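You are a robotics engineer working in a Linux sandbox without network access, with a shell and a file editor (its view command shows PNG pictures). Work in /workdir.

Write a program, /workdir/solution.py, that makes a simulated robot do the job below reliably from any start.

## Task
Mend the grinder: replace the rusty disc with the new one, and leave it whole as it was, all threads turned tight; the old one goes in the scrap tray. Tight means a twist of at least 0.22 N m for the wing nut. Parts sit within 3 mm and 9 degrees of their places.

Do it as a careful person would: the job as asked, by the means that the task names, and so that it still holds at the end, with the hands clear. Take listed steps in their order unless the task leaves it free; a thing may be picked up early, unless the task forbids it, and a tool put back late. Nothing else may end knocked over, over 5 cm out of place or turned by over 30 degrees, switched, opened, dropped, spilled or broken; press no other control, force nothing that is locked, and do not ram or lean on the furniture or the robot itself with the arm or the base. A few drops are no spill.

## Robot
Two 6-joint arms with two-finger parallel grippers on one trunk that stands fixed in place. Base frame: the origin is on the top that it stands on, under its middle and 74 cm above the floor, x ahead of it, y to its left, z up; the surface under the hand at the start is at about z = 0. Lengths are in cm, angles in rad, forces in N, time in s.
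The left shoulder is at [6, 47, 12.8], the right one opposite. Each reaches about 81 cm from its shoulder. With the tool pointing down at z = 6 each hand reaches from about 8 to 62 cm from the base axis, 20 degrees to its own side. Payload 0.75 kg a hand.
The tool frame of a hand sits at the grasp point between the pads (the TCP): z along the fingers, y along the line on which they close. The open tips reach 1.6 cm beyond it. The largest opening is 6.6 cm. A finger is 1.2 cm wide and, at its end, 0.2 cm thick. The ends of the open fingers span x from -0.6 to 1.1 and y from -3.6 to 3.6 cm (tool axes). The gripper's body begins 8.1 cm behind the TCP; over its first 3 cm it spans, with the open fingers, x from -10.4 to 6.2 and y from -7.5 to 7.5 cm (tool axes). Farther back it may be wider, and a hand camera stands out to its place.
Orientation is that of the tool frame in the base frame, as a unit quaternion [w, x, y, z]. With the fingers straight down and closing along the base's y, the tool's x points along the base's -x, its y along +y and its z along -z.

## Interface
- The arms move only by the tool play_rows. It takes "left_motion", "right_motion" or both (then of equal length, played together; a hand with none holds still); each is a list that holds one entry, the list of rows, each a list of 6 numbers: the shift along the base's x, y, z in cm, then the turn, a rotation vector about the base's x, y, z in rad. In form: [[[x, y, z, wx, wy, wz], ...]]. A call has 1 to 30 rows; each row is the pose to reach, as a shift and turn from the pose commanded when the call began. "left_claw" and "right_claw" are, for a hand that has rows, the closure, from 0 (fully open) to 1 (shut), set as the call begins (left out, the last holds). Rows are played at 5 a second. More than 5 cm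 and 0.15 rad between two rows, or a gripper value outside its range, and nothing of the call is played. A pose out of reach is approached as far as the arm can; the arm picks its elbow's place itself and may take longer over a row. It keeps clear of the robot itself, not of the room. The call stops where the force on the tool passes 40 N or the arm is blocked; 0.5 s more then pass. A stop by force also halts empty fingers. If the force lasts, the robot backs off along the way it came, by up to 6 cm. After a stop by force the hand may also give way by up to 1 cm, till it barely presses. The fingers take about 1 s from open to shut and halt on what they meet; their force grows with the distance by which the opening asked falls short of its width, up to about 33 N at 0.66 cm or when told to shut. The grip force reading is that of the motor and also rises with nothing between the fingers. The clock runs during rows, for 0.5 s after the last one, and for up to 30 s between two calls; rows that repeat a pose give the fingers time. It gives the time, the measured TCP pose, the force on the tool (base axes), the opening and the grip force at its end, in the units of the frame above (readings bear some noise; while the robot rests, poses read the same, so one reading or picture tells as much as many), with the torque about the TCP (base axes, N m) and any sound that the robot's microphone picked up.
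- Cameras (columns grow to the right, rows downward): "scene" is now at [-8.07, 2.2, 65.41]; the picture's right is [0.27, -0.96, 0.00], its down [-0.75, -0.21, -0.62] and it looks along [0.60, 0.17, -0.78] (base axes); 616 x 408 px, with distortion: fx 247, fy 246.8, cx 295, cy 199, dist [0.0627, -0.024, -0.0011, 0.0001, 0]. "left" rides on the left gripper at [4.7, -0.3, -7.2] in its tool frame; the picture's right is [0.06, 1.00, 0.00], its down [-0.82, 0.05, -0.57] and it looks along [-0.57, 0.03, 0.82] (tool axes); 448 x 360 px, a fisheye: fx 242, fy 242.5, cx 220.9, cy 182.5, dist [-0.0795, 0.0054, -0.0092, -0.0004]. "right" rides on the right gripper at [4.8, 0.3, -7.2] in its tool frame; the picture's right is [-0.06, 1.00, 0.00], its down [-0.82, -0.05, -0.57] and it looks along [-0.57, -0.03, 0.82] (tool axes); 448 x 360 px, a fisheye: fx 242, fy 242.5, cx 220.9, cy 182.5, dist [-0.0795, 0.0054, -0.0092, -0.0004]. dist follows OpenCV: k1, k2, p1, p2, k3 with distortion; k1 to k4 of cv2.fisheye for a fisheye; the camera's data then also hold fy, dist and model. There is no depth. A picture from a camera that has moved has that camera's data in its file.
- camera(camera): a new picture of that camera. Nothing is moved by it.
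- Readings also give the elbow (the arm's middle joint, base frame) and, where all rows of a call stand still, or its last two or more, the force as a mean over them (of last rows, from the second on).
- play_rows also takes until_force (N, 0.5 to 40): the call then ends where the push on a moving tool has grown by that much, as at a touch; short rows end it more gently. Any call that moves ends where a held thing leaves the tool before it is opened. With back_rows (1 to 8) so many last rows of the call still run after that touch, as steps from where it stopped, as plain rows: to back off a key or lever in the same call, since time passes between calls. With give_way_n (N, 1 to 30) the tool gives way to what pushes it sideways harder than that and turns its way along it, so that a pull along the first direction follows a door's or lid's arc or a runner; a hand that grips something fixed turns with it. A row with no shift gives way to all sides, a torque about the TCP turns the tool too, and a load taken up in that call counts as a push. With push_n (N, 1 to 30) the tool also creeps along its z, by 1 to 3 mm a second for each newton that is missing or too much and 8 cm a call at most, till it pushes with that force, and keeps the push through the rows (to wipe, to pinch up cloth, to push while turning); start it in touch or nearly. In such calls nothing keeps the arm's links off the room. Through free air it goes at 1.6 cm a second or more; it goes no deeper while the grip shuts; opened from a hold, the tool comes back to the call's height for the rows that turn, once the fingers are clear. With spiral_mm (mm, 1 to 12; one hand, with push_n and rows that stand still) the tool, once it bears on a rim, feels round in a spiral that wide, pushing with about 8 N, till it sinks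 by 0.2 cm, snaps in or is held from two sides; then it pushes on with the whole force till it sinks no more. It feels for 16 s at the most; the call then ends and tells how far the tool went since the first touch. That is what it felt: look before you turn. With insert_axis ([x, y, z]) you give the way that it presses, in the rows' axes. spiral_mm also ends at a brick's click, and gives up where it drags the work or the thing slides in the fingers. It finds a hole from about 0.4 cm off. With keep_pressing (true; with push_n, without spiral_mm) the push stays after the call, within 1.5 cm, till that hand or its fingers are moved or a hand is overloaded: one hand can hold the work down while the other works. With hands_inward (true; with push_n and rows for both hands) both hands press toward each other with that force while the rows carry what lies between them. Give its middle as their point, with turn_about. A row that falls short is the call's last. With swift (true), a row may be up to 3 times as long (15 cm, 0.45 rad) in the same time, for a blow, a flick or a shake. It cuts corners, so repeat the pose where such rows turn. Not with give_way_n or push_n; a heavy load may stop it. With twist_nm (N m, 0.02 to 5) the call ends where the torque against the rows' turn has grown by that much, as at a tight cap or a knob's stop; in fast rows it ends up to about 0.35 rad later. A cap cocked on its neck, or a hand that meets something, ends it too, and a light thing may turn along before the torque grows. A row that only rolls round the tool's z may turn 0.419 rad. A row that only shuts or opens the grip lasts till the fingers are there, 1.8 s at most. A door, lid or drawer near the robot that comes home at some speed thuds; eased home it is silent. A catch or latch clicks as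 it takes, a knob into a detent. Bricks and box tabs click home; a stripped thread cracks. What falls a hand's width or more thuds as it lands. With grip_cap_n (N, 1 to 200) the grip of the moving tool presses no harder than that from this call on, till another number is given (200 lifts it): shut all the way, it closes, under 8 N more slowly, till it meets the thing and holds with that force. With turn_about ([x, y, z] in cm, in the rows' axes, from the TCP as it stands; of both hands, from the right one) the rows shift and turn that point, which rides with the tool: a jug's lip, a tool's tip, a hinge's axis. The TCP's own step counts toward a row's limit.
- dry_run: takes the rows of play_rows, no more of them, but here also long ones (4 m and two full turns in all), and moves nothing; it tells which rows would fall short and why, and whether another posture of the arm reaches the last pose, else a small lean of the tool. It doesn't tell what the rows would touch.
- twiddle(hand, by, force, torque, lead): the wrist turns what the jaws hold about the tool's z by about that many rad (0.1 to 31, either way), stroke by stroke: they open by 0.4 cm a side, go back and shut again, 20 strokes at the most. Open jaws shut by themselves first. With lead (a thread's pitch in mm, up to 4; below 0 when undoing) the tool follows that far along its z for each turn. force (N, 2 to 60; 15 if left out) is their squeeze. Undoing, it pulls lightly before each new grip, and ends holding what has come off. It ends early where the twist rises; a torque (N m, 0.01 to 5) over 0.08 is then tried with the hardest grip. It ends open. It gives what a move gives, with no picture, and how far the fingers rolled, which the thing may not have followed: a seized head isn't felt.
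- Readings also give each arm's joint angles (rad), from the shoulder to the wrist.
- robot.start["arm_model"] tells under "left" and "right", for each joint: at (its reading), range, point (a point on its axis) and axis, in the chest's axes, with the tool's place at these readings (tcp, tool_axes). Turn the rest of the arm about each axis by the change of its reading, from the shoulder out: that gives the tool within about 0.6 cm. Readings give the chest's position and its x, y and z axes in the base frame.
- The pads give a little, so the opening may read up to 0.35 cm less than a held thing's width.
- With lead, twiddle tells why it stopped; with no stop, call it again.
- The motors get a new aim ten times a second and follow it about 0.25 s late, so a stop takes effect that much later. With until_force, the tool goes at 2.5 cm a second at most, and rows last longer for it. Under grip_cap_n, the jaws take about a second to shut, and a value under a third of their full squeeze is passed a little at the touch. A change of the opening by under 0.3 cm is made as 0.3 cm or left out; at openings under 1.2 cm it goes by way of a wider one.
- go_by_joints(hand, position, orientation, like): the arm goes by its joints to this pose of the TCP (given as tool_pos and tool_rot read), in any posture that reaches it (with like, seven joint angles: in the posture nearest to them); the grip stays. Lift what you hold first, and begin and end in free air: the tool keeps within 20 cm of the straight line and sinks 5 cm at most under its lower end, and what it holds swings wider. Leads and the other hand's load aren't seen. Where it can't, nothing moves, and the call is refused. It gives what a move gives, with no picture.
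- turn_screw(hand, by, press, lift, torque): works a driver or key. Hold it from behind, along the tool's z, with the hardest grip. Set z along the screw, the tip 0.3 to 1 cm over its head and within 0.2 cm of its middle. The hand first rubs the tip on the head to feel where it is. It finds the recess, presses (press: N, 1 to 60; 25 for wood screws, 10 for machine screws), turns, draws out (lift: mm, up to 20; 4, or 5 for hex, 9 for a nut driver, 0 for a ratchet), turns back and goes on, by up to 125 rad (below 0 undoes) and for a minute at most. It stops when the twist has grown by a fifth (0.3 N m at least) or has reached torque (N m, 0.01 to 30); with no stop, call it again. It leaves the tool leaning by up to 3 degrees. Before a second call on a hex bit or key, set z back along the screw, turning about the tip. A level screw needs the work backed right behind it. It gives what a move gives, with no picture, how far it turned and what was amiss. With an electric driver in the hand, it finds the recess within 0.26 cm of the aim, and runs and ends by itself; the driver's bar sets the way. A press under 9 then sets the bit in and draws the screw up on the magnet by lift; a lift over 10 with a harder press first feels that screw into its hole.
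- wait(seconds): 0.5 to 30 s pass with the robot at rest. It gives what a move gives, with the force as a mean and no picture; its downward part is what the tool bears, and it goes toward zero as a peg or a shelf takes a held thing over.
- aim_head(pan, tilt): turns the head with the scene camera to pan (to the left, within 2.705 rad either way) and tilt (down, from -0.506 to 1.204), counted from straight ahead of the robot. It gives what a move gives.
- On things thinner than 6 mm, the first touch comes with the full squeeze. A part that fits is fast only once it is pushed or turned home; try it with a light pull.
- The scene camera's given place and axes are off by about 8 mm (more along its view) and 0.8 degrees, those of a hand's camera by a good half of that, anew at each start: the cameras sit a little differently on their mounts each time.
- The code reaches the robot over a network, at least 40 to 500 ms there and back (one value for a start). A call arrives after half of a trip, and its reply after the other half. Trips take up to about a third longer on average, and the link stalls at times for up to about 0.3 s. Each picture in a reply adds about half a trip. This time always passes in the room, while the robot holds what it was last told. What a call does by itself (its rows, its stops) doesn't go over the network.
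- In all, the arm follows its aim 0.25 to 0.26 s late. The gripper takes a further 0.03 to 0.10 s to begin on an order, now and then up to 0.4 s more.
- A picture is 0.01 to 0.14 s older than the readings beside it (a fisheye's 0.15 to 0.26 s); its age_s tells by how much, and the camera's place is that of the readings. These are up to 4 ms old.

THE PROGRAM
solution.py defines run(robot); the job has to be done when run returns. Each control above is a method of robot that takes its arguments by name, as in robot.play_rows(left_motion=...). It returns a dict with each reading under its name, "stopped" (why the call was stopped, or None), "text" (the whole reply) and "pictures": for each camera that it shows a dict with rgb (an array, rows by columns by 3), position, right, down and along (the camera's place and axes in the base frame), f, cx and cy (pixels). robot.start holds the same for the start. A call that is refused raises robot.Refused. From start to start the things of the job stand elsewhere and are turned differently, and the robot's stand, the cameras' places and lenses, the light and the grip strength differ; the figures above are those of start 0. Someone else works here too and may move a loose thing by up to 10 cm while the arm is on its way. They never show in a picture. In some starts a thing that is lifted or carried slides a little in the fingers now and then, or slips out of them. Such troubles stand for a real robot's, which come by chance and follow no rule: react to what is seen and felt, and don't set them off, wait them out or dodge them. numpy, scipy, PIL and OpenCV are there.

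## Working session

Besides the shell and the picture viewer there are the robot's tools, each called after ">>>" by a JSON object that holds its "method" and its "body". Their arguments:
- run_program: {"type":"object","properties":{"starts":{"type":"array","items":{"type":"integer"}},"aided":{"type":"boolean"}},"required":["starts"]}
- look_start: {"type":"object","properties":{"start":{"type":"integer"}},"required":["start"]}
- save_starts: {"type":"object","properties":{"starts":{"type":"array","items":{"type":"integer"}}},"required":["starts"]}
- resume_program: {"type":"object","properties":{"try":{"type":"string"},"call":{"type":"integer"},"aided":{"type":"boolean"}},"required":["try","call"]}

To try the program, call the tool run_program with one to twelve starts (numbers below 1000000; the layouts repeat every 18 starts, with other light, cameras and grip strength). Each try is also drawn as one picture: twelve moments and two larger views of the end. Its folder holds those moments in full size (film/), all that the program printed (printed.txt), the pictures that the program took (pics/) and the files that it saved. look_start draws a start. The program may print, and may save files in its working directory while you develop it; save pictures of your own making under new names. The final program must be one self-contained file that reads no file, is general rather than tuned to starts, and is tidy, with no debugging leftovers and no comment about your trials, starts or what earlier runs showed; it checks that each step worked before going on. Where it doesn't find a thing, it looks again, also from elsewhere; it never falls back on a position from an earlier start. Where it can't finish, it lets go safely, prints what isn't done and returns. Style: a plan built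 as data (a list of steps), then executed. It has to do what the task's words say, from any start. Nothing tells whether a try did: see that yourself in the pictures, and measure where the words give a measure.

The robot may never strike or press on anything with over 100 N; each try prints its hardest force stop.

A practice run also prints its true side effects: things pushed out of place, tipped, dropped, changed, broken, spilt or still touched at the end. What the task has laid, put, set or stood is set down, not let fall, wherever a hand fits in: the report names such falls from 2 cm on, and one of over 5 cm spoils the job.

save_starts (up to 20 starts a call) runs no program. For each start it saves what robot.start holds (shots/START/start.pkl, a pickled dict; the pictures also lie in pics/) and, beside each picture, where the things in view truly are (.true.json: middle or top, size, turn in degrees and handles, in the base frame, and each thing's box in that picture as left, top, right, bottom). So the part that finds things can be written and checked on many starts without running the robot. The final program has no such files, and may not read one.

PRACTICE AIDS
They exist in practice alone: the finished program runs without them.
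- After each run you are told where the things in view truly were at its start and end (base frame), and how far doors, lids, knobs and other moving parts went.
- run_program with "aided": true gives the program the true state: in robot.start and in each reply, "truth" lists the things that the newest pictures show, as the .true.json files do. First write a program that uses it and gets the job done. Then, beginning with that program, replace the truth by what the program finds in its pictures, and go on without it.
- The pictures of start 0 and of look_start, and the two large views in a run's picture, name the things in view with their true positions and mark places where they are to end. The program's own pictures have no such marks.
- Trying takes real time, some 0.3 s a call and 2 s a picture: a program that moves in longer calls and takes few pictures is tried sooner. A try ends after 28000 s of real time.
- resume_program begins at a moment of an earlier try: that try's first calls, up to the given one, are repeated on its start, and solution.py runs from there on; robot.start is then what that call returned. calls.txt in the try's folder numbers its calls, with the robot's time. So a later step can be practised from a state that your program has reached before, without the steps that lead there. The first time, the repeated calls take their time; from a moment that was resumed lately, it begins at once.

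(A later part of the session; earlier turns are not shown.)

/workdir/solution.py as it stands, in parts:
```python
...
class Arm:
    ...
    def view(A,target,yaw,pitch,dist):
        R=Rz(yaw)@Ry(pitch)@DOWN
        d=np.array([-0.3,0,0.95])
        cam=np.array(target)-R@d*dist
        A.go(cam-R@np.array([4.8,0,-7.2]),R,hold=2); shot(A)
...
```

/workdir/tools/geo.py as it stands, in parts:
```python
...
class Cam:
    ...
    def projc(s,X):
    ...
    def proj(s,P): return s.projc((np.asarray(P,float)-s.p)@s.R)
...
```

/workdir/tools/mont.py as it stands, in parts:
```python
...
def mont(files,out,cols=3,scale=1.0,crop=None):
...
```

View /workdir/view/a.png

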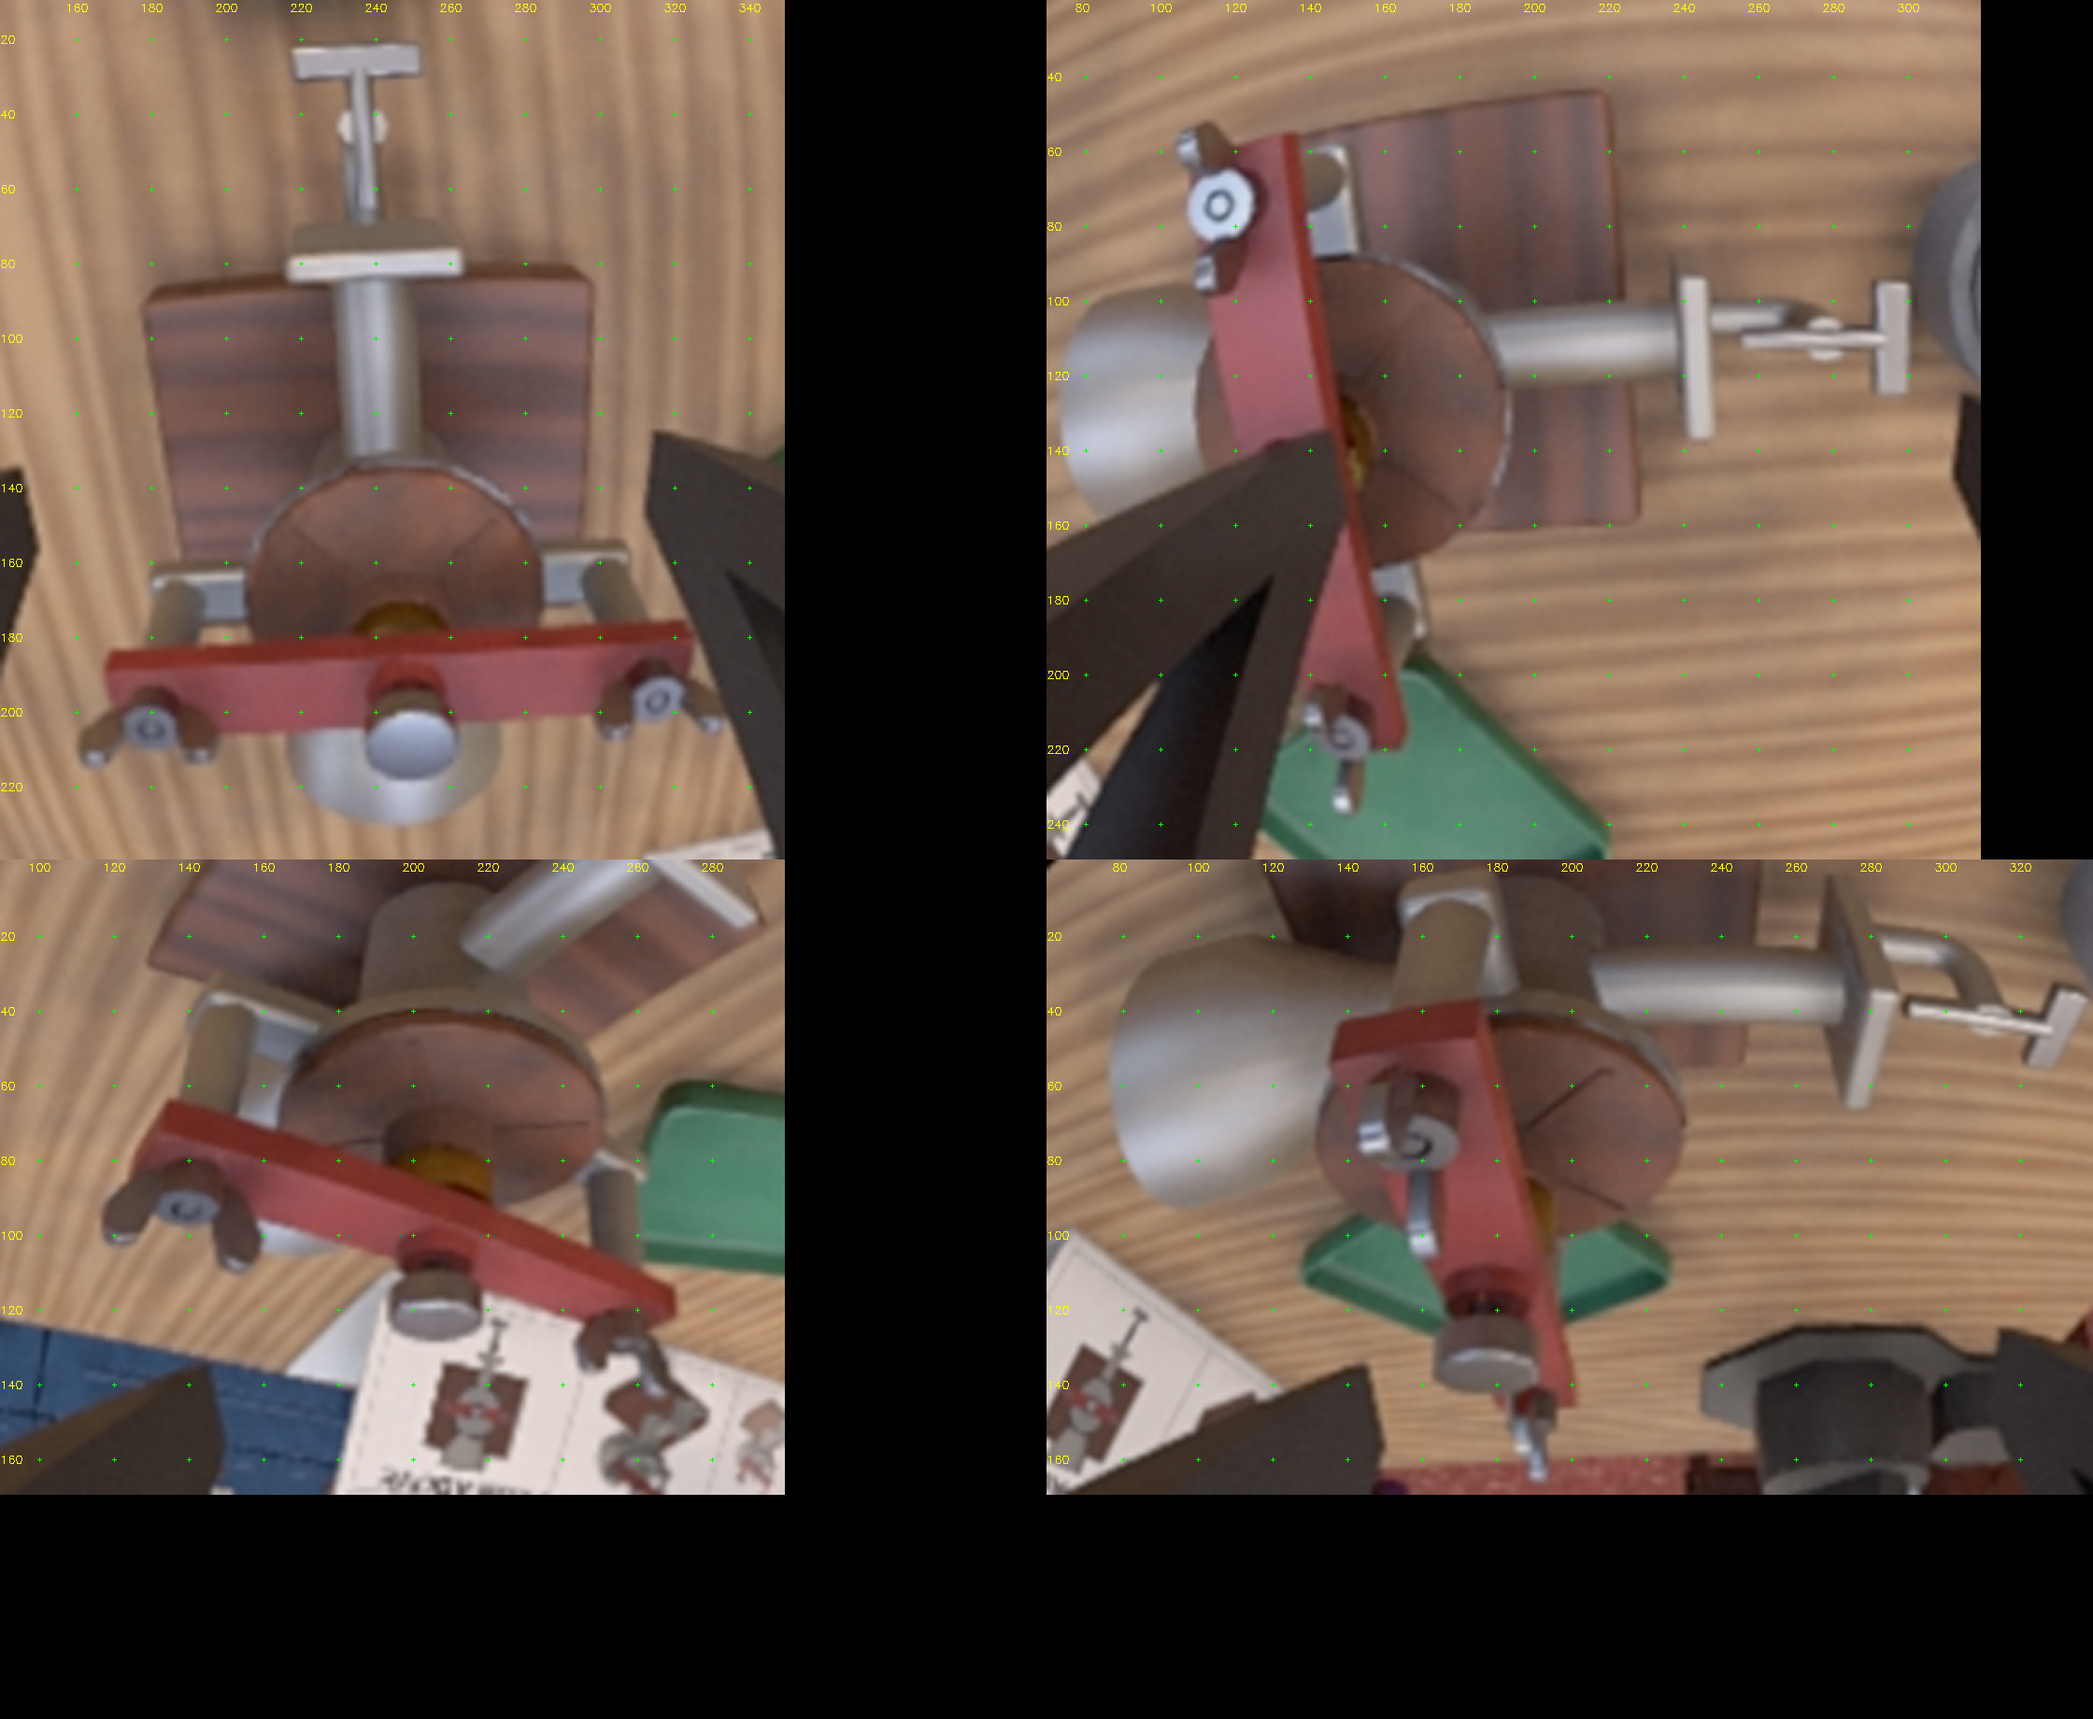

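```bash
cd /workdir; cat > tools/ba0.py <<'EOF'
import sys,pickle; sys.path.insert(0,'/workdir/tools')
from geo import *; from scipy.optimize import least_squares
d=pickle.load(open('/workdir/runs/004_start0/log.pkl','rb'))['log']
obs={14:[('yt',-1,-1,167.5,188.5),('yt',-1,1,324.5,180.5),('yb',-1,-1,168.5,183.5),('yb',-1,1,322.5,175.7),('nut',0,-1,179.7,204.3),('nut',0,1,315.3,197.2),('knob',0,0,249.7,208.5),
('base',-1,-1,177.5,91.5),('base',-1,1,298.5,85),('pl',-1,-1,216.5,78.7),('pl',-1,1,263,76),('pl',1,-1,217,84.7),('pl',1,1,263.3,82.3),('T',-1,-1,218,22.7),('T',-1,1,251.7,21.3),('T',1,-1,219,31),('T',1,1,252.3,29.5),('bar',-1,-1,180,164),('bar',-1,1,307.5,157.5)],
13:[('yt',-1,-1,132.3,55.3),('yb',-1,-1,137,55.5),('yt',-1,1,163.5,220),('nut',0,-1,115.7,74.3),('nut',0,1,149,217),('base',-1,-1,219.5,44),('base',-1,1,228,158),('pl',-1,-1,245.3,93.7),('pl',1,-1,239,94),('pl',-1,1,247.7,136.3),('pl',1,1,241.3,136.7),('T',-1,-1,299.7,95.3),('T',1,-1,291.7,95),('T',-1,1,300,124.5),('T',1,1,292.2,124.5),('bar',-1,-1,149.5,59.3),('bar',-1,1,170.5,189.5)],
5:[('yt',-1,-1,130.5,72),('yb',-1,-1,134.5,63.3),('yt',-1,1,270,121),('yb',-1,1,270,114.3),('yt',1,-1,124.3,84.5),('nut',0,-1,139.3,93),('knob',0,0,205.7,121.5),('base',1,-1,128.7,27),('bar',-1,-1,147,36.5)],
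7:[('yt',-1,-1,176.5,49),('yt',1,-1,135.7,55),('yb',-1,-1,175.3,36.5),('yb',1,-1,137.3,42.3),('yt',-1,1,200.5,145.5),('nut',0,-1,158.5,75.5),('knob',0,0,177,136),('pl',-1,-1,287,36),('pl',-1,1,278.5,65.5),('pl',1,1,273.5,65),('pl',1,-1,281,35),('base',-1,1,246,54.5),('T',-1,-1,337.5,37),('T',1,-1,331.5,34.3),('T',-1,1,327.7,55.7),('T',1,1,322,53.5),('bar',-1,-1,178,8),('bar',1,-1,154,11.5)]}
P0=dict(yt=[0,1.1,7.4,16.3],yb=[0,1.1,7.4,15.3],nut=[0,0,6.2,17.2],knob=[0,0,0,18.3],base=[0,7,8,2],pl=[-10,.4,2.5,10],T=[-15,.4,1.8,9],bar=[0,1,7,10])
W=dict(yt=[50,50,50,50],yb=[50,50,50,50],nut=[50,50,50,5],knob=[50,50,50,50],base=[.01]*4,pl=[.01]*4,T=[.01]*4,bar=[50,.01,.01,.01])
names=list(P0); views=list(obs)
def res(x):
    r=[];P={n:x[4*i:4*i+4] for i,n in enumerate(names)}
    for n in names: r+=list((P[n]-P0[n])*W[n])
    for j,v in enumerate(views):
        c=Cam(d[v]['pic']); e=x[4*len(names)+6*j:][:6]; c.p=c.p+e[:3]; c.R=Rot.from_rotvec(e[3:]).as_matrix()@c.R
        r+=list(e[:3]*.3)+list(e[3:]*5)
        for n,sx,sy,u,w in obs[v]:
            p=P[n]; r+=list(c.proj([22.8+p[0]+sx*p[1],1+sy*p[2],p[3]])-[u,w])
    return np.array(r)
s=least_squares(res,np.r_[np.concatenate([P0[n] for n in names]),np.zeros(6*len(views))],loss='soft_l1')
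for i,n in enumerate(names): print(n,np.round(s.x[4*i:4*i+4],2))
for j,v in enumerate(views):
    e=s.x[4*len(names)+6*j:][:6]; print(v,np.round(e[:3],2),np.round(np.degrees(e[3:]),2))
print(np.sqrt(np.mean(s.fun**2)),np.abs(s.fun).max())
EOF
python3 tools/ba0.py
```

```text
yt [-0.    1.1   7.39 16.3 ]
yb [ 0.02  1.1   7.41 15.31]
nut [-0.   -0.    6.21 17.23]
knob [-0.    0.    0.   18.29]
base [-0.36  6.8   8.01  2.81]
pl [-9.15  0.31  2.3   9.65]
T [-15.19   0.46   1.74   7.72]
bar [-0.    0.85  6.97 11.49]
14 [ 0.94  0.15 -0.58] [-1.17 -1.15 -1.18]
13 [ 0.38  1.   -0.47] [-1.24 -2.16 -1.2 ]
5 [0.62 0.77 0.52] [-0.18 -1.46 -0.4 ]
7 [ 0.49  0.62 -0.23] [-1.39 -1.51  0.82]
0.4649616428748411 2.290108545238681
```

```bash
cd /workdir; cat > tools/track.py <<'EOF'
import numpy as np, cv2
from scipy.spatial.transform import Rotation as Rot
from geo import Cam

def rot(w): return Rot.from_rotvec(w).as_matrix()
def rotvec(R): return Rot.from_matrix(R).as_rotvec()
def pose(R=np.eye(3),p=(0,0,0)):
    T=np.eye(4); T[:3,:3]=R; T[:3,3]=p; return T
def inv(T): return pose(T[:3,:3].T,-T[:3,:3].T@T[:3,3])
def app(T,P): return np.asarray(P,float)@T[:3,:3].T+T[:3,3]
def unit(v): return v/(np.linalg.norm(v,axis=-1,keepdims=True)+1e-12)
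def step(x): return pose(rot(x[3:]),x[:3])
def diff(T): return np.r_[T[:3,3],rotvec(T[:3,:3])]

def ring(r,z,n=24,at=(0,0),ph=0.):
    a=np.arange(n)*2*np.pi/n+ph
    return np.c_[at[0]+r*np.cos(a),at[1]+r*np.sin(a),np.full(n,float(z))]
def rod(r,z0,z1,n=24,at=(0,0),r1=None,ph=0.): return ring(r,z0,n,at,ph),ring(r if r1 is None else r1,z1,n,at,ph)
def rod_x(r,x0,x1,z,n=24,r1=None): return tuple(p[:,[2,0,1]] for p in rod(r,x0,x1,n,(0,z),r1))
def block(x0,x1,y0,y1,z0,z1):
    return tuple(np.array([[x0,y0,z],[x1,y0,z],[x1,y1,z],[x0,y1,z]],float) for z in (z0,z1))

class Shape:
    """Convex prisms (two matching polygons each) and flat marks (polyline, normal)."""
    def __init__(s,solids,marks=(),blind=()):
        V=[];E=[];N=[];s.hulls=[];own=[];k=0
        for j,(a,b) in enumerate(list(solids)+list(blind)):
            n=len(a); i=np.arange(n); nx=(i+1)%n; mid=(a.mean(0)+b.mean(0))/2
            side=unit(np.cross(b[nx]-a,b-a[nx])); side*=np.sign(np.sum(side*(a-mid),1))[:,None]
            caps=[]
            for c in (a,b):
                m=unit(np.cross(c-c.mean(0),c[nx]-c.mean(0)).sum(0)); caps.append(m*np.sign(m@(c.mean(0)-mid)))
            nor=np.vstack([side,caps]); pts=np.vstack([a,b])
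            s.hulls.append((nor,(pts@nor.T).max(0),mid,np.linalg.norm(pts-mid,axis=1).max()))
            if j>=len(solids): continue
            V+=[a,b]; E+=[np.c_[i,nx]+k,np.c_[i,nx]+k+n,np.c_[nx,nx+n]+k]; k+=2*n
            N+=[np.stack([side,np.tile(caps[0],(n,1))],1),np.stack([side,np.tile(caps[1],(n,1))],1),np.stack([side,side[nx]],1)]
            own+=[j]*(3*n)
        s.nsolid=len(own)
        for j,(line,normal) in enumerate(marks):
            n=len(line); i=np.arange(n if n>2 else 1)
            V.append(np.asarray(line,float)); E.append(np.c_[i,(i+1)%n]+k); k+=n
            N.append(np.tile(np.asarray(normal,float),(len(i),2,1))); own+=[len(solids)+j]*len(i)
        s.V=np.vstack(V); s.E=np.vstack(E); s.N=np.vstack(N); s.own=np.array(own)
        s.sharp=np.sum(s.N[:,0]*s.N[:,1],1)<0.75; s.sharp[s.nsolid:]=True
    def hides(s,eye,P,grow=-0.02):
        out=np.zeros(len(P),bool); D=eye-P; L2=np.sum(D*D,1)
        for nor,d,mid,rad in s.hulls:
            t=np.clip(np.sum((mid-P)*D,1)/L2,0,1)
            k=np.flatnonzero((np.linalg.norm(P+D*t[:,None]-mid,axis=1)<rad+max(grow,0)*2)&~out)
            if not len(k): continue
            a=P[k]@nor.T-d-grow; b=D[k]@nor.T; b[np.abs(b)<1e-9]=1e-9; t=-a/b
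            lo=np.maximum(np.where(b<0,t,0).max(1),0); hi=np.minimum(np.where(b>0,t,1).min(1),1)
            out[k[lo<hi]]=True
        return out
    def outline(s,eye,gap=0.012):
        A=s.V[s.E[:,0]];B=s.V[s.E[:,1]]; v=eye-(A+B)/2; dist=np.linalg.norm(v,axis=1)
        f=np.einsum('eij,ej->ei',s.N,v)>0
        use=np.flatnonzero((f[:,0]!=f[:,1])|(f[:,0]&s.sharp))
        length=np.linalg.norm(np.cross(B-A,v),axis=1)[use]/dist[use]**2/gap
        cum=np.cumsum(length); at=np.arange(0.5,cum[-1]); j=np.searchsorted(cum,at)
        e=use[j]; u=1-(cum[j]-at)/length[j]
        P=A[e]+(B-A)[e]*u[:,None]; ok=~s.hides(eye,P)
        return P[ok],unit(B-A)[e][ok],e[ok],u[ok]

class View(Cam):
    def __init__(s,d):
        Cam.__init__(s,d); s.rgb=d['rgb']; s.T=pose(s.R,s.p)
        s.img=cv2.GaussianBlur((s.rgb.astype(np.float32)/255+0.02)**0.6,(0,0),0.6)
        h,w=s.rgb.shape[:2]; s.size=np.array([w,h])
        s.valid=np.zeros((h,w),np.uint8); s.valid[2:-2,2:-2]=1
        if s.fish:
            yy,xx=np.mgrid[:h,:w]; s.valid[np.hypot(xx-s.c[0],yy-s.c[1])>225]=0
        s._resp=None
    def usable(s,uv):
        i=np.clip(np.round(uv).astype(int),0,s.size-1); return s.valid[i[...,1],i[...,0]]>0
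    def edges(s,uv,n,reach,K=4):
        o=np.arange(-reach-1,reach+1.01,0.5); t=n[:,::-1]*[1,-1]; prof=0
        for a in (-1.2,0,1.2):
            g=(uv[:,None]+n[:,None]*o[:,None]+a*t[:,None]).astype(np.float32)
            prof=prof+cv2.remap(s.img,g[...,0],g[...,1],cv2.INTER_CUBIC,borderMode=cv2.BORDER_REPLICATE)/3
        G=np.linalg.norm(prof[:,2:]-prof[:,:-2],axis=2); o=o[2:-2]
        a,b,c=G[:,:-2],G[:,1:-1],G[:,2:]
        pk=np.where((b>=a)&(b>c),b,0); off=o+0.25*(a-c)/np.minimum(a-2*b+c,-1e-6)
        j=np.argsort(-pk,1)[:,:K]
        st=np.take_along_axis(pk,j,1); off=np.where(st>0,np.take_along_axis(off,j,1),0)
        return off,st**2/(st**2+0.04**2)
    def response(s):
        if s._resp is None:
            gx=cv2.Sobel(s.img,cv2.CV_32F,1,0)/8; gy=cv2.Sobel(s.img,cv2.CV_32F,0,1)/8
            xx,xy,yy=(gx*gx).sum(2),(gx*gy).sum(2),(gy*gy).sum(2); m=xx+yy+1e-9; R=[]
            for a in np.arange(12)*np.pi/12:
                c,n=np.cos(a),np.sin(a); e=(c*c*xx+2*c*n*xy+n*n*yy)/m
                R.append(e**4*m/(m+0.04**2)*s.valid)
            s._resp=[np.stack([cv2.GaussianBlur(cv2.dilate(r.astype(np.float32),cv2.getStructuringElement(cv2.MORPH_ELLIPSE,(k,k))),(0,0),b) for r in R]) for k,b in ((5,2.5),(3,1.2),(1,0.7))]
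        return s._resp

def samples(view,shape,T,others=(),gap=0.012):
    eye=inv(T)[:3,3]; P,D,e,u=shape.outline(eye,gap); X=app(T,P)
    uv=view.projc(X); ok=view.usable(uv)&(X[:,2]>0.3*np.linalg.norm(X,axis=1))
    for sh,To,grow in others:
        Ti=inv(To); ok&=~sh.hides(Ti[:3,3],app(Ti,X),grow)
    t=unit(view.projc(X+0.01*D@T[:3,:3].T)-uv)
    return P[ok],uv[ok],(t[:,::-1]*[1,-1])[ok],e[ok],u[ok]
def jac(view,T,P,n,piv):
    X=app(T,P); uv=view.projc(X)
    g=np.stack([np.sum((view.projc(X+0.01*T[:3,k])-uv)*n,1)*100 for k in range(3)],1)
    return np.c_[g,np.cross(P-piv,g)]
def moved(T,x,piv):
    R=rot(x[3:]); return T@pose(R,piv+x[:3]-R@piv)
def offset(T0,T,piv):
    D=inv(T0)@T; return np.r_[app(D,piv)-piv,rotvec(D[:3,:3])]
def refine(view,shape,T,T0,sig,piv,others=(),reach=(6,3,2),gap=0.012):
    """T: camera<-body. prior T0 with spreads sig along the body's axes about piv."""
    I0=np.diag(1/np.asarray(sig,float)**2)
    for r in reach:
        P,uv,n,e,u=samples(view,shape,T,others,gap)
        if len(P)<12: return dict(T=T,score=0.,n=len(P),H=I0,total=0.)
        off,st=view.edges(uv,n,r); J=jac(view,T,P,n,piv); x0=offset(T0,T,piv); x=np.zeros(6)
        for s in np.geomspace(max(r/2,0.7),max(r/6,0.5),6):
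            w=st*np.exp(-0.5*((off-(J@x)[:,None])/s)**2); ws=w.sum(1)+1e-9
            y=(w*off).sum(1)/ws; W=ws/(ws+0.25)/(1.0+s*s)
            H=J.T@(J*W[:,None])+I0; x=np.linalg.solve(H,J.T@(W*y)-I0@x0)
        T=moved(T,x,piv)
    res=off-(J@x)[:,None]
    q=(st*np.exp(-0.5*(res/0.7)**2)).max(1); x0=offset(T0,T,piv)
    return dict(T=T,score=q.mean(),n=len(P),H=H,total=q.sum(),cost=x0@I0@x0,P=P,e=e,u=u,nrm=n,q=q,target=uv+n*y[:,None],w=ws/(ws+0.25))
def search(view,shape,T0,sig,piv,others=(),keep=5,N=3000,gap=0.012,seed=0):
    rng=np.random.default_rng(seed); sig=np.asarray(sig,float)
    P,uv,n,e,u=samples(view,shape,T0,others,gap)
    if len(P)<12: return dict(T=T0,score=0.,n=0,total=0.)
    k=rng.permutation(len(P))[:220]; P=P[k]; b=np.round(np.arctan2(n[k,1],n[k,0])/np.pi*12).astype(int)%12
    def score(Z,resp):
        Q=np.einsum('nij,pj->npi',rot(Z[:,3:]*sig[3:]),P-piv)+(piv+Z[:,:3]*sig[:3])[:,None]
        i=np.clip(np.round(view.projc(app(T0,Q))).astype(int),0,view.size-1)
        return resp[b,i[...,1],i[...,0]].mean(1)-0.002*np.sum(Z*Z,1)
    R=view.response(); Z=rng.normal(size=(N,6))*np.r_[0,np.ones(N-1)][:,None]
    J=jac(view,T0,P,n[k],piv)*sig; M=J.T@J/len(P)
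    Z=Z[np.argsort(-score(Z,R[0]))[:40]]
    for resp,px in ((R[0],5),(R[0],3),(R[0],2.5),(R[1],2),(R[1],1.5),(R[1],1)):
        C=np.linalg.cholesky(np.linalg.inv(6*M/px**2+np.eye(6)*4))
        Y=Z[:,None]+rng.normal(size=(len(Z),24,6))@C.T; Y[:,0]=Z
        sc=score(Y.reshape(-1,6),resp).reshape(len(Z),-1); Z=Y[np.arange(len(Z)),sc.argmax(1)]; top=sc.max(1)
    fits=[];seen=[]
    for z in Z[np.argsort(-top)]:
        if all((z-y)@M@(z-y)>1.0 for y in seen):
            seen.append(z); fits.append(refine(view,shape,moved(T0,z*sig,piv),T0,sig,piv,others,(5,3,2),gap))
            if len(fits)==keep: break
    return max(fits,key=lambda f:f['score']-0.002*f.get('cost',0))
def overlay(view,items,S=3,crop=None):
    im=(255*(view.rgb[...,::-1]/255.)**0.8).astype(np.uint8)
    im=cv2.resize(im,None,fx=S,fy=S,interpolation=cv2.INTER_CUBIC)
    for k,(shape,T,others) in enumerate(items):
        for p in samples(view,shape,T,others,0.008)[1]:
            cv2.circle(im,tuple(np.round(((p+.5)*S-.5)*16).astype(int)),10,[(0,255,0),(255,255,0),(0,255,255),(255,0,255)][k%4],-1,cv2.LINE_AA,4)
    if crop is not None: im=im[int(crop[1]*S):int(crop[3]*S),int(crop[0]*S):int(crop[2]*S)]
    return im
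EOF
cat > tools/model.py <<'EOF'
from track import *
PAR=dict(bx0=-7.1,bx1=6.5,by=8.0,bz=2.8,colr=2.4,ldr=4.3,ldz0=11.3,barx=.85,bary=7.0,barz=11.5,barz0=10.7,postr=.7,stemr=1.1,stemz=7.3,
 plx0=-9.46,plx1=-8.84,ply=2.3,plz1=9.65,plz0=5.0,tx0=-15.4,tx1=-14.7,ty=1.74,tz1=7.72,tz0=7.0,hx0=2.4,hx1=7.0,hx2=9.6,hr0=2.2,hr1=4.2,hr2=4.4,hz=7.3,
 dz=12.8,dr=4.2,hubr=1.35,colrr=1.35,bossr=.9,bossz=17.0,knobr=1.0,knobz=17.6,nutr=.7,nutz=0.95)
def wing(p,sg):
    o=np.array([(0.55,0.15),(1.0,0.25),(1.65,1.0),(1.8,1.5),(1.6,1.95),(1.25,2.0),(0.85,1.5),(0.55,0.9)])
    return tuple(np.c_[np.full(len(o),x),sg*o[:,0],o[:,1]] for x in (-.19,.19))
def nut_solids(p): return [rod(p['nutr'],0,p['nutz'],16),wing(p,1),wing(p,-1)]
def shift(sol,d): return [(a+d,b+d) for a,b in sol]
def base_solids(p):
    return [block(p['bx0'],p['bx1'],-p['by'],p['by'],0,p['bz']),rod(p['colr'],p['bz'],p['ldz0']),rod(p['ldr'],p['ldz0'],12.2,32),
      block(-p['barx'],p['barx'],-p['bary'],p['bary'],p['barz0'],p['barz']),
      rod(p['postr'],p['barz'],15.3,16,(0,6.2)),rod(p['postr'],p['barz'],15.3,16,(0,-6.2)),
      rod_x(p['stemr'],p['plx1'],0,p['stemz']),block(p['plx0'],p['plx1'],-p['ply'],p['ply'],p['plz0'],p['plz1']),
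      block(p['tx0'],p['tx1'],-p['ty'],p['ty'],p['tz0'],p['tz1']),
      rod_x(p['hr0'],p['hx0'],p['hx1'],p['hz'],32,p['hr1']),rod_x(p['hr1'],p['hx1'],p['hx2'],p['hz'],32,p['hr2'])]
def whole(p):
    s=base_solids(p)+[rod(p['dr'],12.2,p['dz'],32),rod(p['hubr'],p['dz'],14.2),rod(p['colrr'],14.2,15.2),block(-1.1,1.1,-7.4,7.4,15.3,16.3),rod(p['bossr'],16.3,p['bossz']),rod(p['knobr'],p['knobz'],18.3)]
    s+=shift(nut_solids(p),np.array([0,6.2,16.3]))+shift(nut_solids(p),np.array([0,-6.2,16.3]))
    return Shape(s)
G=pose(np.eye(3),[22.8,1,0])
def darkmask(v):
    g=cv2.GaussianBlur(v.rgb.max(2),(0,0),1.5); m=(g<48).astype(np.uint8); m[:110]=0
    m=cv2.morphologyEx(m,cv2.MORPH_OPEN,np.ones((7,7),np.uint8))
    v.valid[cv2.dilate(m,np.ones((9,9),np.uint8))>0]=0
EOF
cat > tools/t1.py <<'EOF'
import sys,pickle,time; sys.path.insert(0,'/workdir/tools')
from model import *; from mont import mont
d=pickle.load(open('/workdir/runs/004_start0/log.pkl','rb'))['log']
sh=whole(PAR); ims=[]
for i in [0,1,2,4,5,6,7,13,14,15,23,24]:
    v=View(d[i]['pic']); darkmask(v); T0=inv(v.T)@G; t=time.time()
    f=search(v,sh,T0,[.8,.8,.8,.04,.04,.04],inv(T0)[:3,3])
    C=G@inv(f['T']); print(i,round(f['score'],2),f['n'],np.round(C[:3,3]-v.p,2),np.round(np.degrees(rotvec(C[:3,:3]@v.R.T)),2),round(time.time()-t,2))
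    if i in (1,5,7,13): ims.append(overlay(v,[(sh,f['T'],())],3,(70,0,370,230)))
mont(ims,'/workdir/view/a.png',2,1)
EOF
python3 tools/t1.py
```

```text
0 0.53 943 [ 0.45  0.03 -1.01] [-1.31 -1.97 -1.94] 0.41
1 0.49 1108 [ 0.48  0.06 -0.95] [-1.46 -2.58 -1.1 ] 0.38
2 0.54 871 [ 0.78  0.12 -0.41] [-0.53 -2.21 -1.11] 0.29
4 0.51 1063 [ 0.85  0.55 -0.47] [-0.91 -2.08 -0.7 ] 0.33
5 0.52 812 [0.78 0.72 0.24] [-0.11 -1.92 -0.06] 0.31
6 0.45 1013 [ 0.52  1.14 -0.31] [-2.11 -1.73 -0.85] 0.38
7 0.4 908 [ 0.39  0.81 -0.16] [-1.89 -1.48  0.37] 0.31
13 0.5 846 [ 0.54  0.93 -0.54] [-0.97 -1.82 -1.08] 0.32
14 0.53 927 [ 0.7   0.24 -0.76] [-1.23 -1.87 -1.45] 0.32
15 0.54 956 [ 0.26 -0.18 -0.81] [-1.15 -1.9  -1.02] 0.32
23 0.51 927 [ 0.37 -0.53 -0.07] [ 1.41  0.91 -0.22] 0.34
24 0.47 1033 [ 0.14 -0.44 -0.19] [ 1.32  0.28 -0.07] 0.34
```

View /workdir/view/a.png

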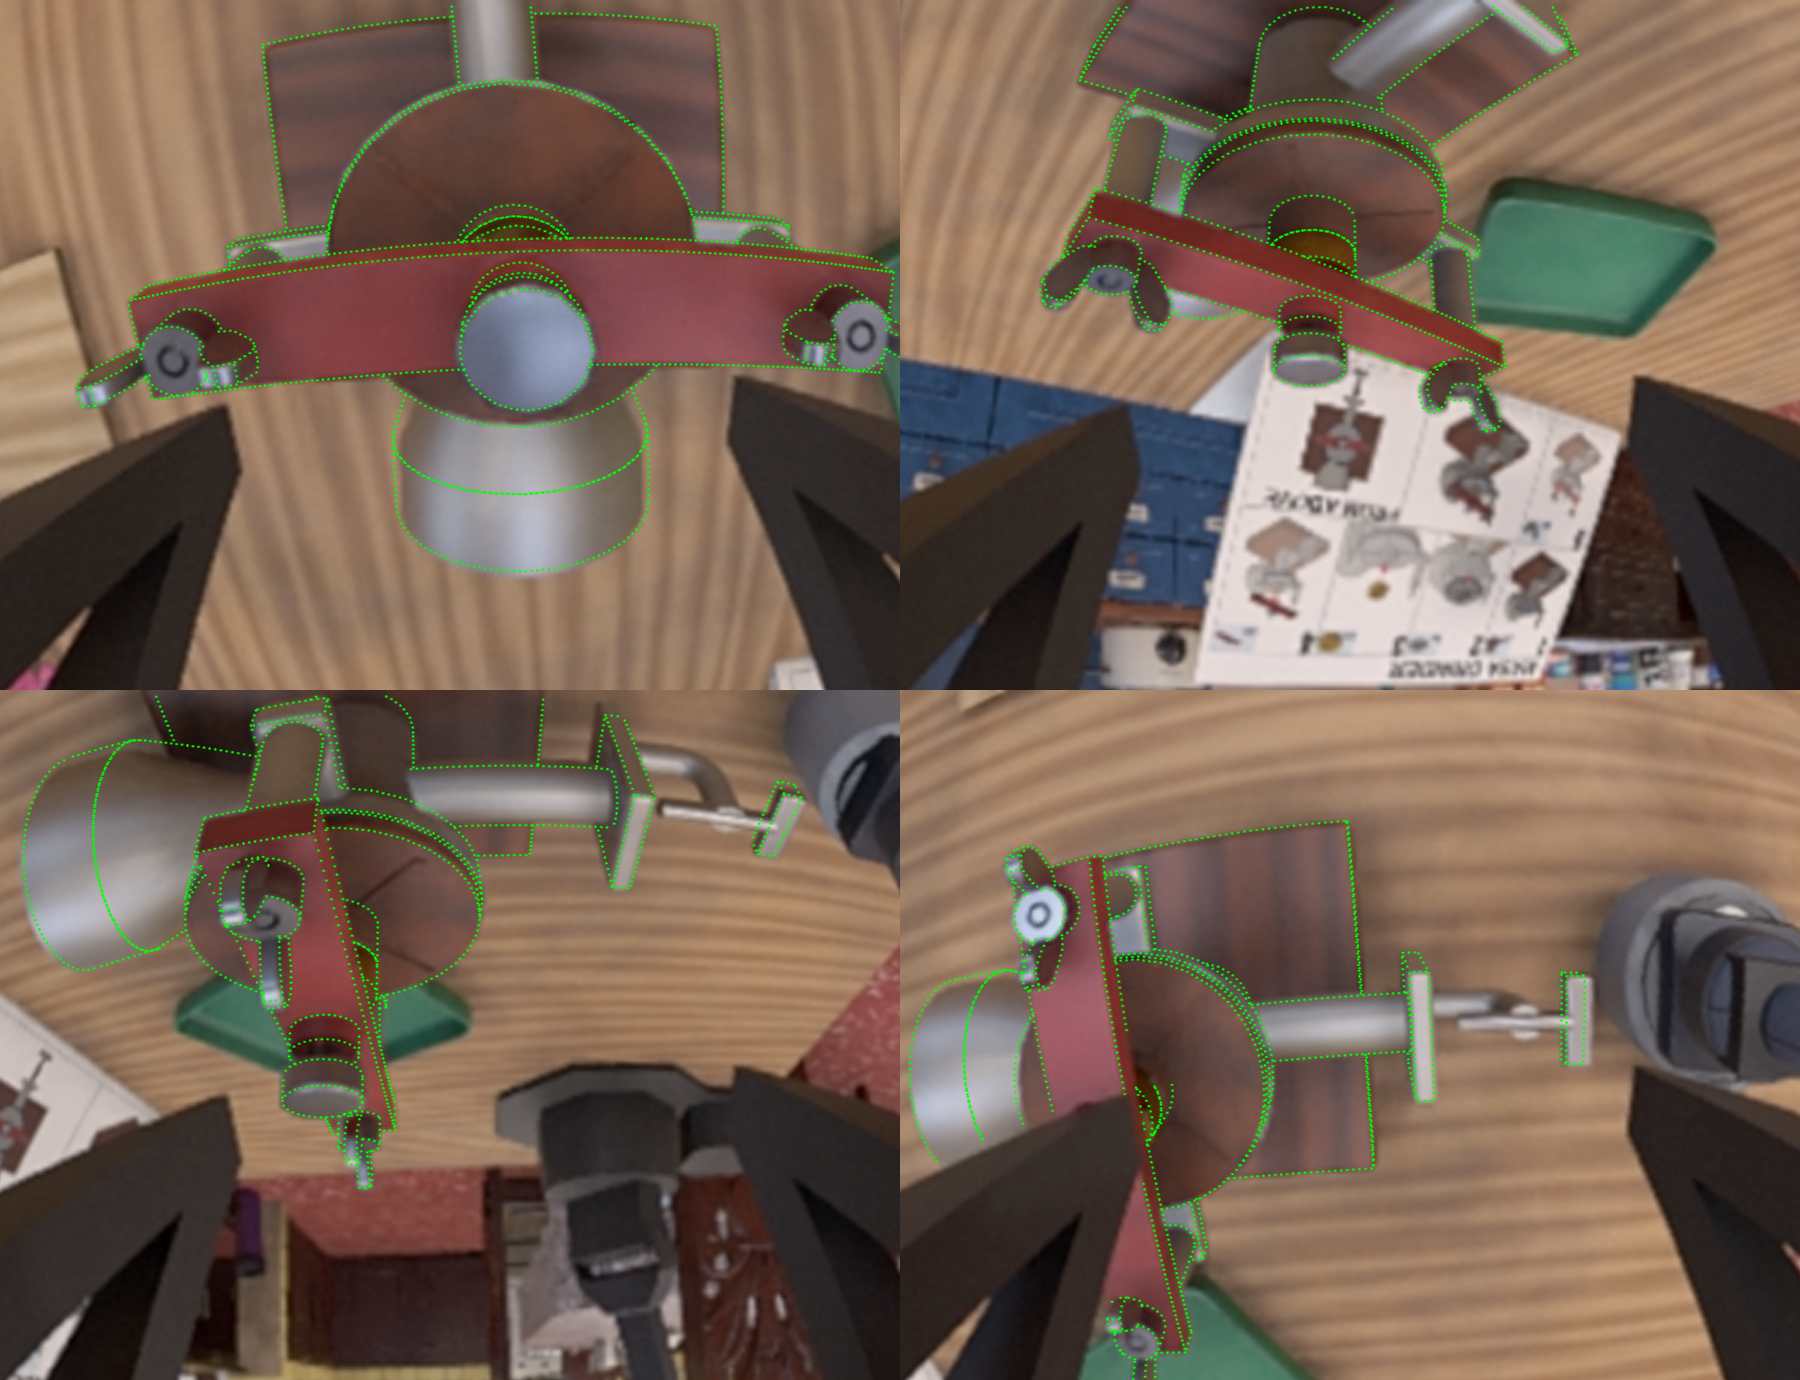

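```bash
cd /workdir; cat > tools/ba.py <<'EOF'
from track import *
def bundle(items,par,free=None,iters=6,prior=0.3,reach=(3,2),verbose=True):
    """items: dicts with view, build(par)->Shape, T, others, piv, T0, sig"""
    names=list(free or par); par=dict(par); p0=np.array([par[n] for n in names])
    for it in range(iters):
        cache={}; H=np.eye(len(names))/prior**2; g=-(np.array([par[n] for n in names])-p0)/prior**2; sc=[]
        for m in items:
            b=m['build']
            if b not in cache:
                s=b(par); cache[b]=(s,np.stack([(b({**par,n:par[n]+1e-3}).V-s.V)*1e3 for n in names],-1))
            s,dV=cache[b]; v=m['view']
            f=refine(v,s,m['T'],m['T0'],m['sig'],m['piv'],m.get('others',()),reach); m['T']=f['T']; m['fit']=f
            if 'P' not in f: continue
            sc.append(f['score'])
            J=jac(v,f['T'],f['P'],f['nrm'],m['piv']); E=s.E[f['e']]; u=f['u'][:,None,None]
            Jp=np.einsum('ij,ijk->ik',J[:,:3],dV[E[:,0]]*(1-u)+dV[E[:,1]]*u)
            uv=v.projc(app(f['T'],f['P'])); off,st=v.edges(uv,f['nrm'],3); sg=1.0 if it<iters//2 else 0.6
            w=st*np.exp(-0.5*(off/sg)**2); ws=w.sum(1)+1e-9; r=(w*off).sum(1)/ws; W=ws/(ws+.25)
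            I0=np.diag(1/np.array(m['sig'])**2)
            A=J.T@(J*W[:,None])+I0; B=J.T@(Jp*W[:,None]); Ai=np.linalg.inv(A)
            H+=Jp.T@(Jp*W[:,None])-B.T@Ai@B; g+=Jp.T@(W*r)-B.T@Ai@(J.T@(W*r)-I0@offset(m['T0'],m['T'],m['piv']))
        dx=np.linalg.solve(H,g)*1.4
        for n,x in zip(names,dx): par[n]=round(float(par[n]+x),3)
        if verbose: print(it,round(np.mean(sc),3),round(np.abs(dx).max(),3),names[np.abs(dx).argmax()],flush=True)
    sd=np.sqrt(np.diag(np.linalg.inv(H)))
    if verbose: print(', '.join(f'{n}={par[n]}'+(f'(±{s:.2f})' if s>.02 else '') for n,s in zip(names,sd)))
    return par
EOF
cat > tools/t2.py <<'EOF'
import sys,pickle,time; sys.path.insert(0,'/workdir/tools')
from model import *; from ba import bundle
items=[]; sh=whole(PAR)
for s in (0,1):
    d=pickle.load(open(f'/workdir/runs/004_start{s}/log.pkl','rb'))['log']
    for i in list(range(18))+list(range(23,41)):
        v=View(d[i]['pic']); darkmask(v); T0=inv(v.T)@G; sig=[.8,.8,.8,.04,.04,.04]; piv=inv(T0)[:3,3]
        f=search(v,sh,T0,sig,piv); v._resp=None
        if f['score']>0.3: items.append(dict(view=v,build=whole,T=f['T'],T0=T0,sig=sig,piv=piv,s=s,i=i,log=d[i]))
        else: print('skip',s,i,f['score'])
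par=bundle(items,PAR,iters=12)
pickle.dump([(m['s'],m['i'],m['T'],m['fit']['score'],m['fit']['H'],m['piv']) for m in items],open('/workdir/view/poses004.pkl','wb'))
print(par)
EOF
time python3 tools/t2.py
```

```text
0 0.523 0.21 tz0
1 0.588 0.203 plz0
2 0.601 0.44 plz0
3 0.604 0.327 plz0
4 0.606 0.153 hr0
5 0.606 0.18 hr0
6 0.607 0.117 tz0
7 0.612 0.099 hr0
8 0.614 0.084 hr0
9 0.615 0.026 hr0
10 0.615 0.011 hx0
11 0.615 0.016 hx0
bx0=-6.959, bx1=6.903, by=7.965, bz=3.043, colr=2.327, ldr=4.187, ldz0=11.379, barx=0.88, bary=7.061, barz=11.614, barz0=10.762, postr=0.746, stemr=1.188, stemz=6.943, plx0=-9.345, plx1=-8.673, ply=2.301, plz1=9.631, plz0=3.924(±0.04), tx0=-15.428, tx1=-14.478, ty=1.69, tz1=7.769, tz0=7.244, hx0=2.126(±0.03), hx1=7.364, hx2=9.753, hr0=1.292(±0.03), hr1=4.045, hr2=4.169, hz=7.58, dz=12.692, dr=4.195, hubr=1.334, colrr=1.342, bossr=0.964, bossz=16.949, knobr=1.05, knobz=17.47, nutr=0.701, nutz=0.917
{'bx0': -6.959, 'bx1': 6.903, 'by': 7.965, 'bz': 3.043, 'colr': 2.327, 'ldr': 4.187, 'ldz0': 11.379, 'barx': 0.88, 'bary': 7.061, 'barz': 11.614, 'barz0': 10.762, 'postr': 0.746, 'stemr': 1.188, 'stemz': 6.943, 'plx0': -9.345, 'plx1': -8.673, 'ply': 2.301, 'plz1': 9.631, 'plz0': 3.924, 'tx0': -15.428, 'tx1': -14.478, 'ty': 1.69, 'tz1': 7.769, 'tz0': 7.244, 'hx0': 2.126, 'hx1': 7.364, 'hx2': 9.753, 'hr0': 1.292, 'hr1': 4.045, 'hr2': 4.169, 'hz': 7.58, 'dz': 12.692, 'dr': 4.195, 'hubr': 1.334, 'colrr': 1.342, 'bossr': 0.964, 'bossz': 16.949, 'knobr': 1.05, 'knobz': 17.47, 'nutr': 0.701, 'nutz': 0.917}
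real	0m42.145s
user	0m57.558s
sys	0m1.323s
```

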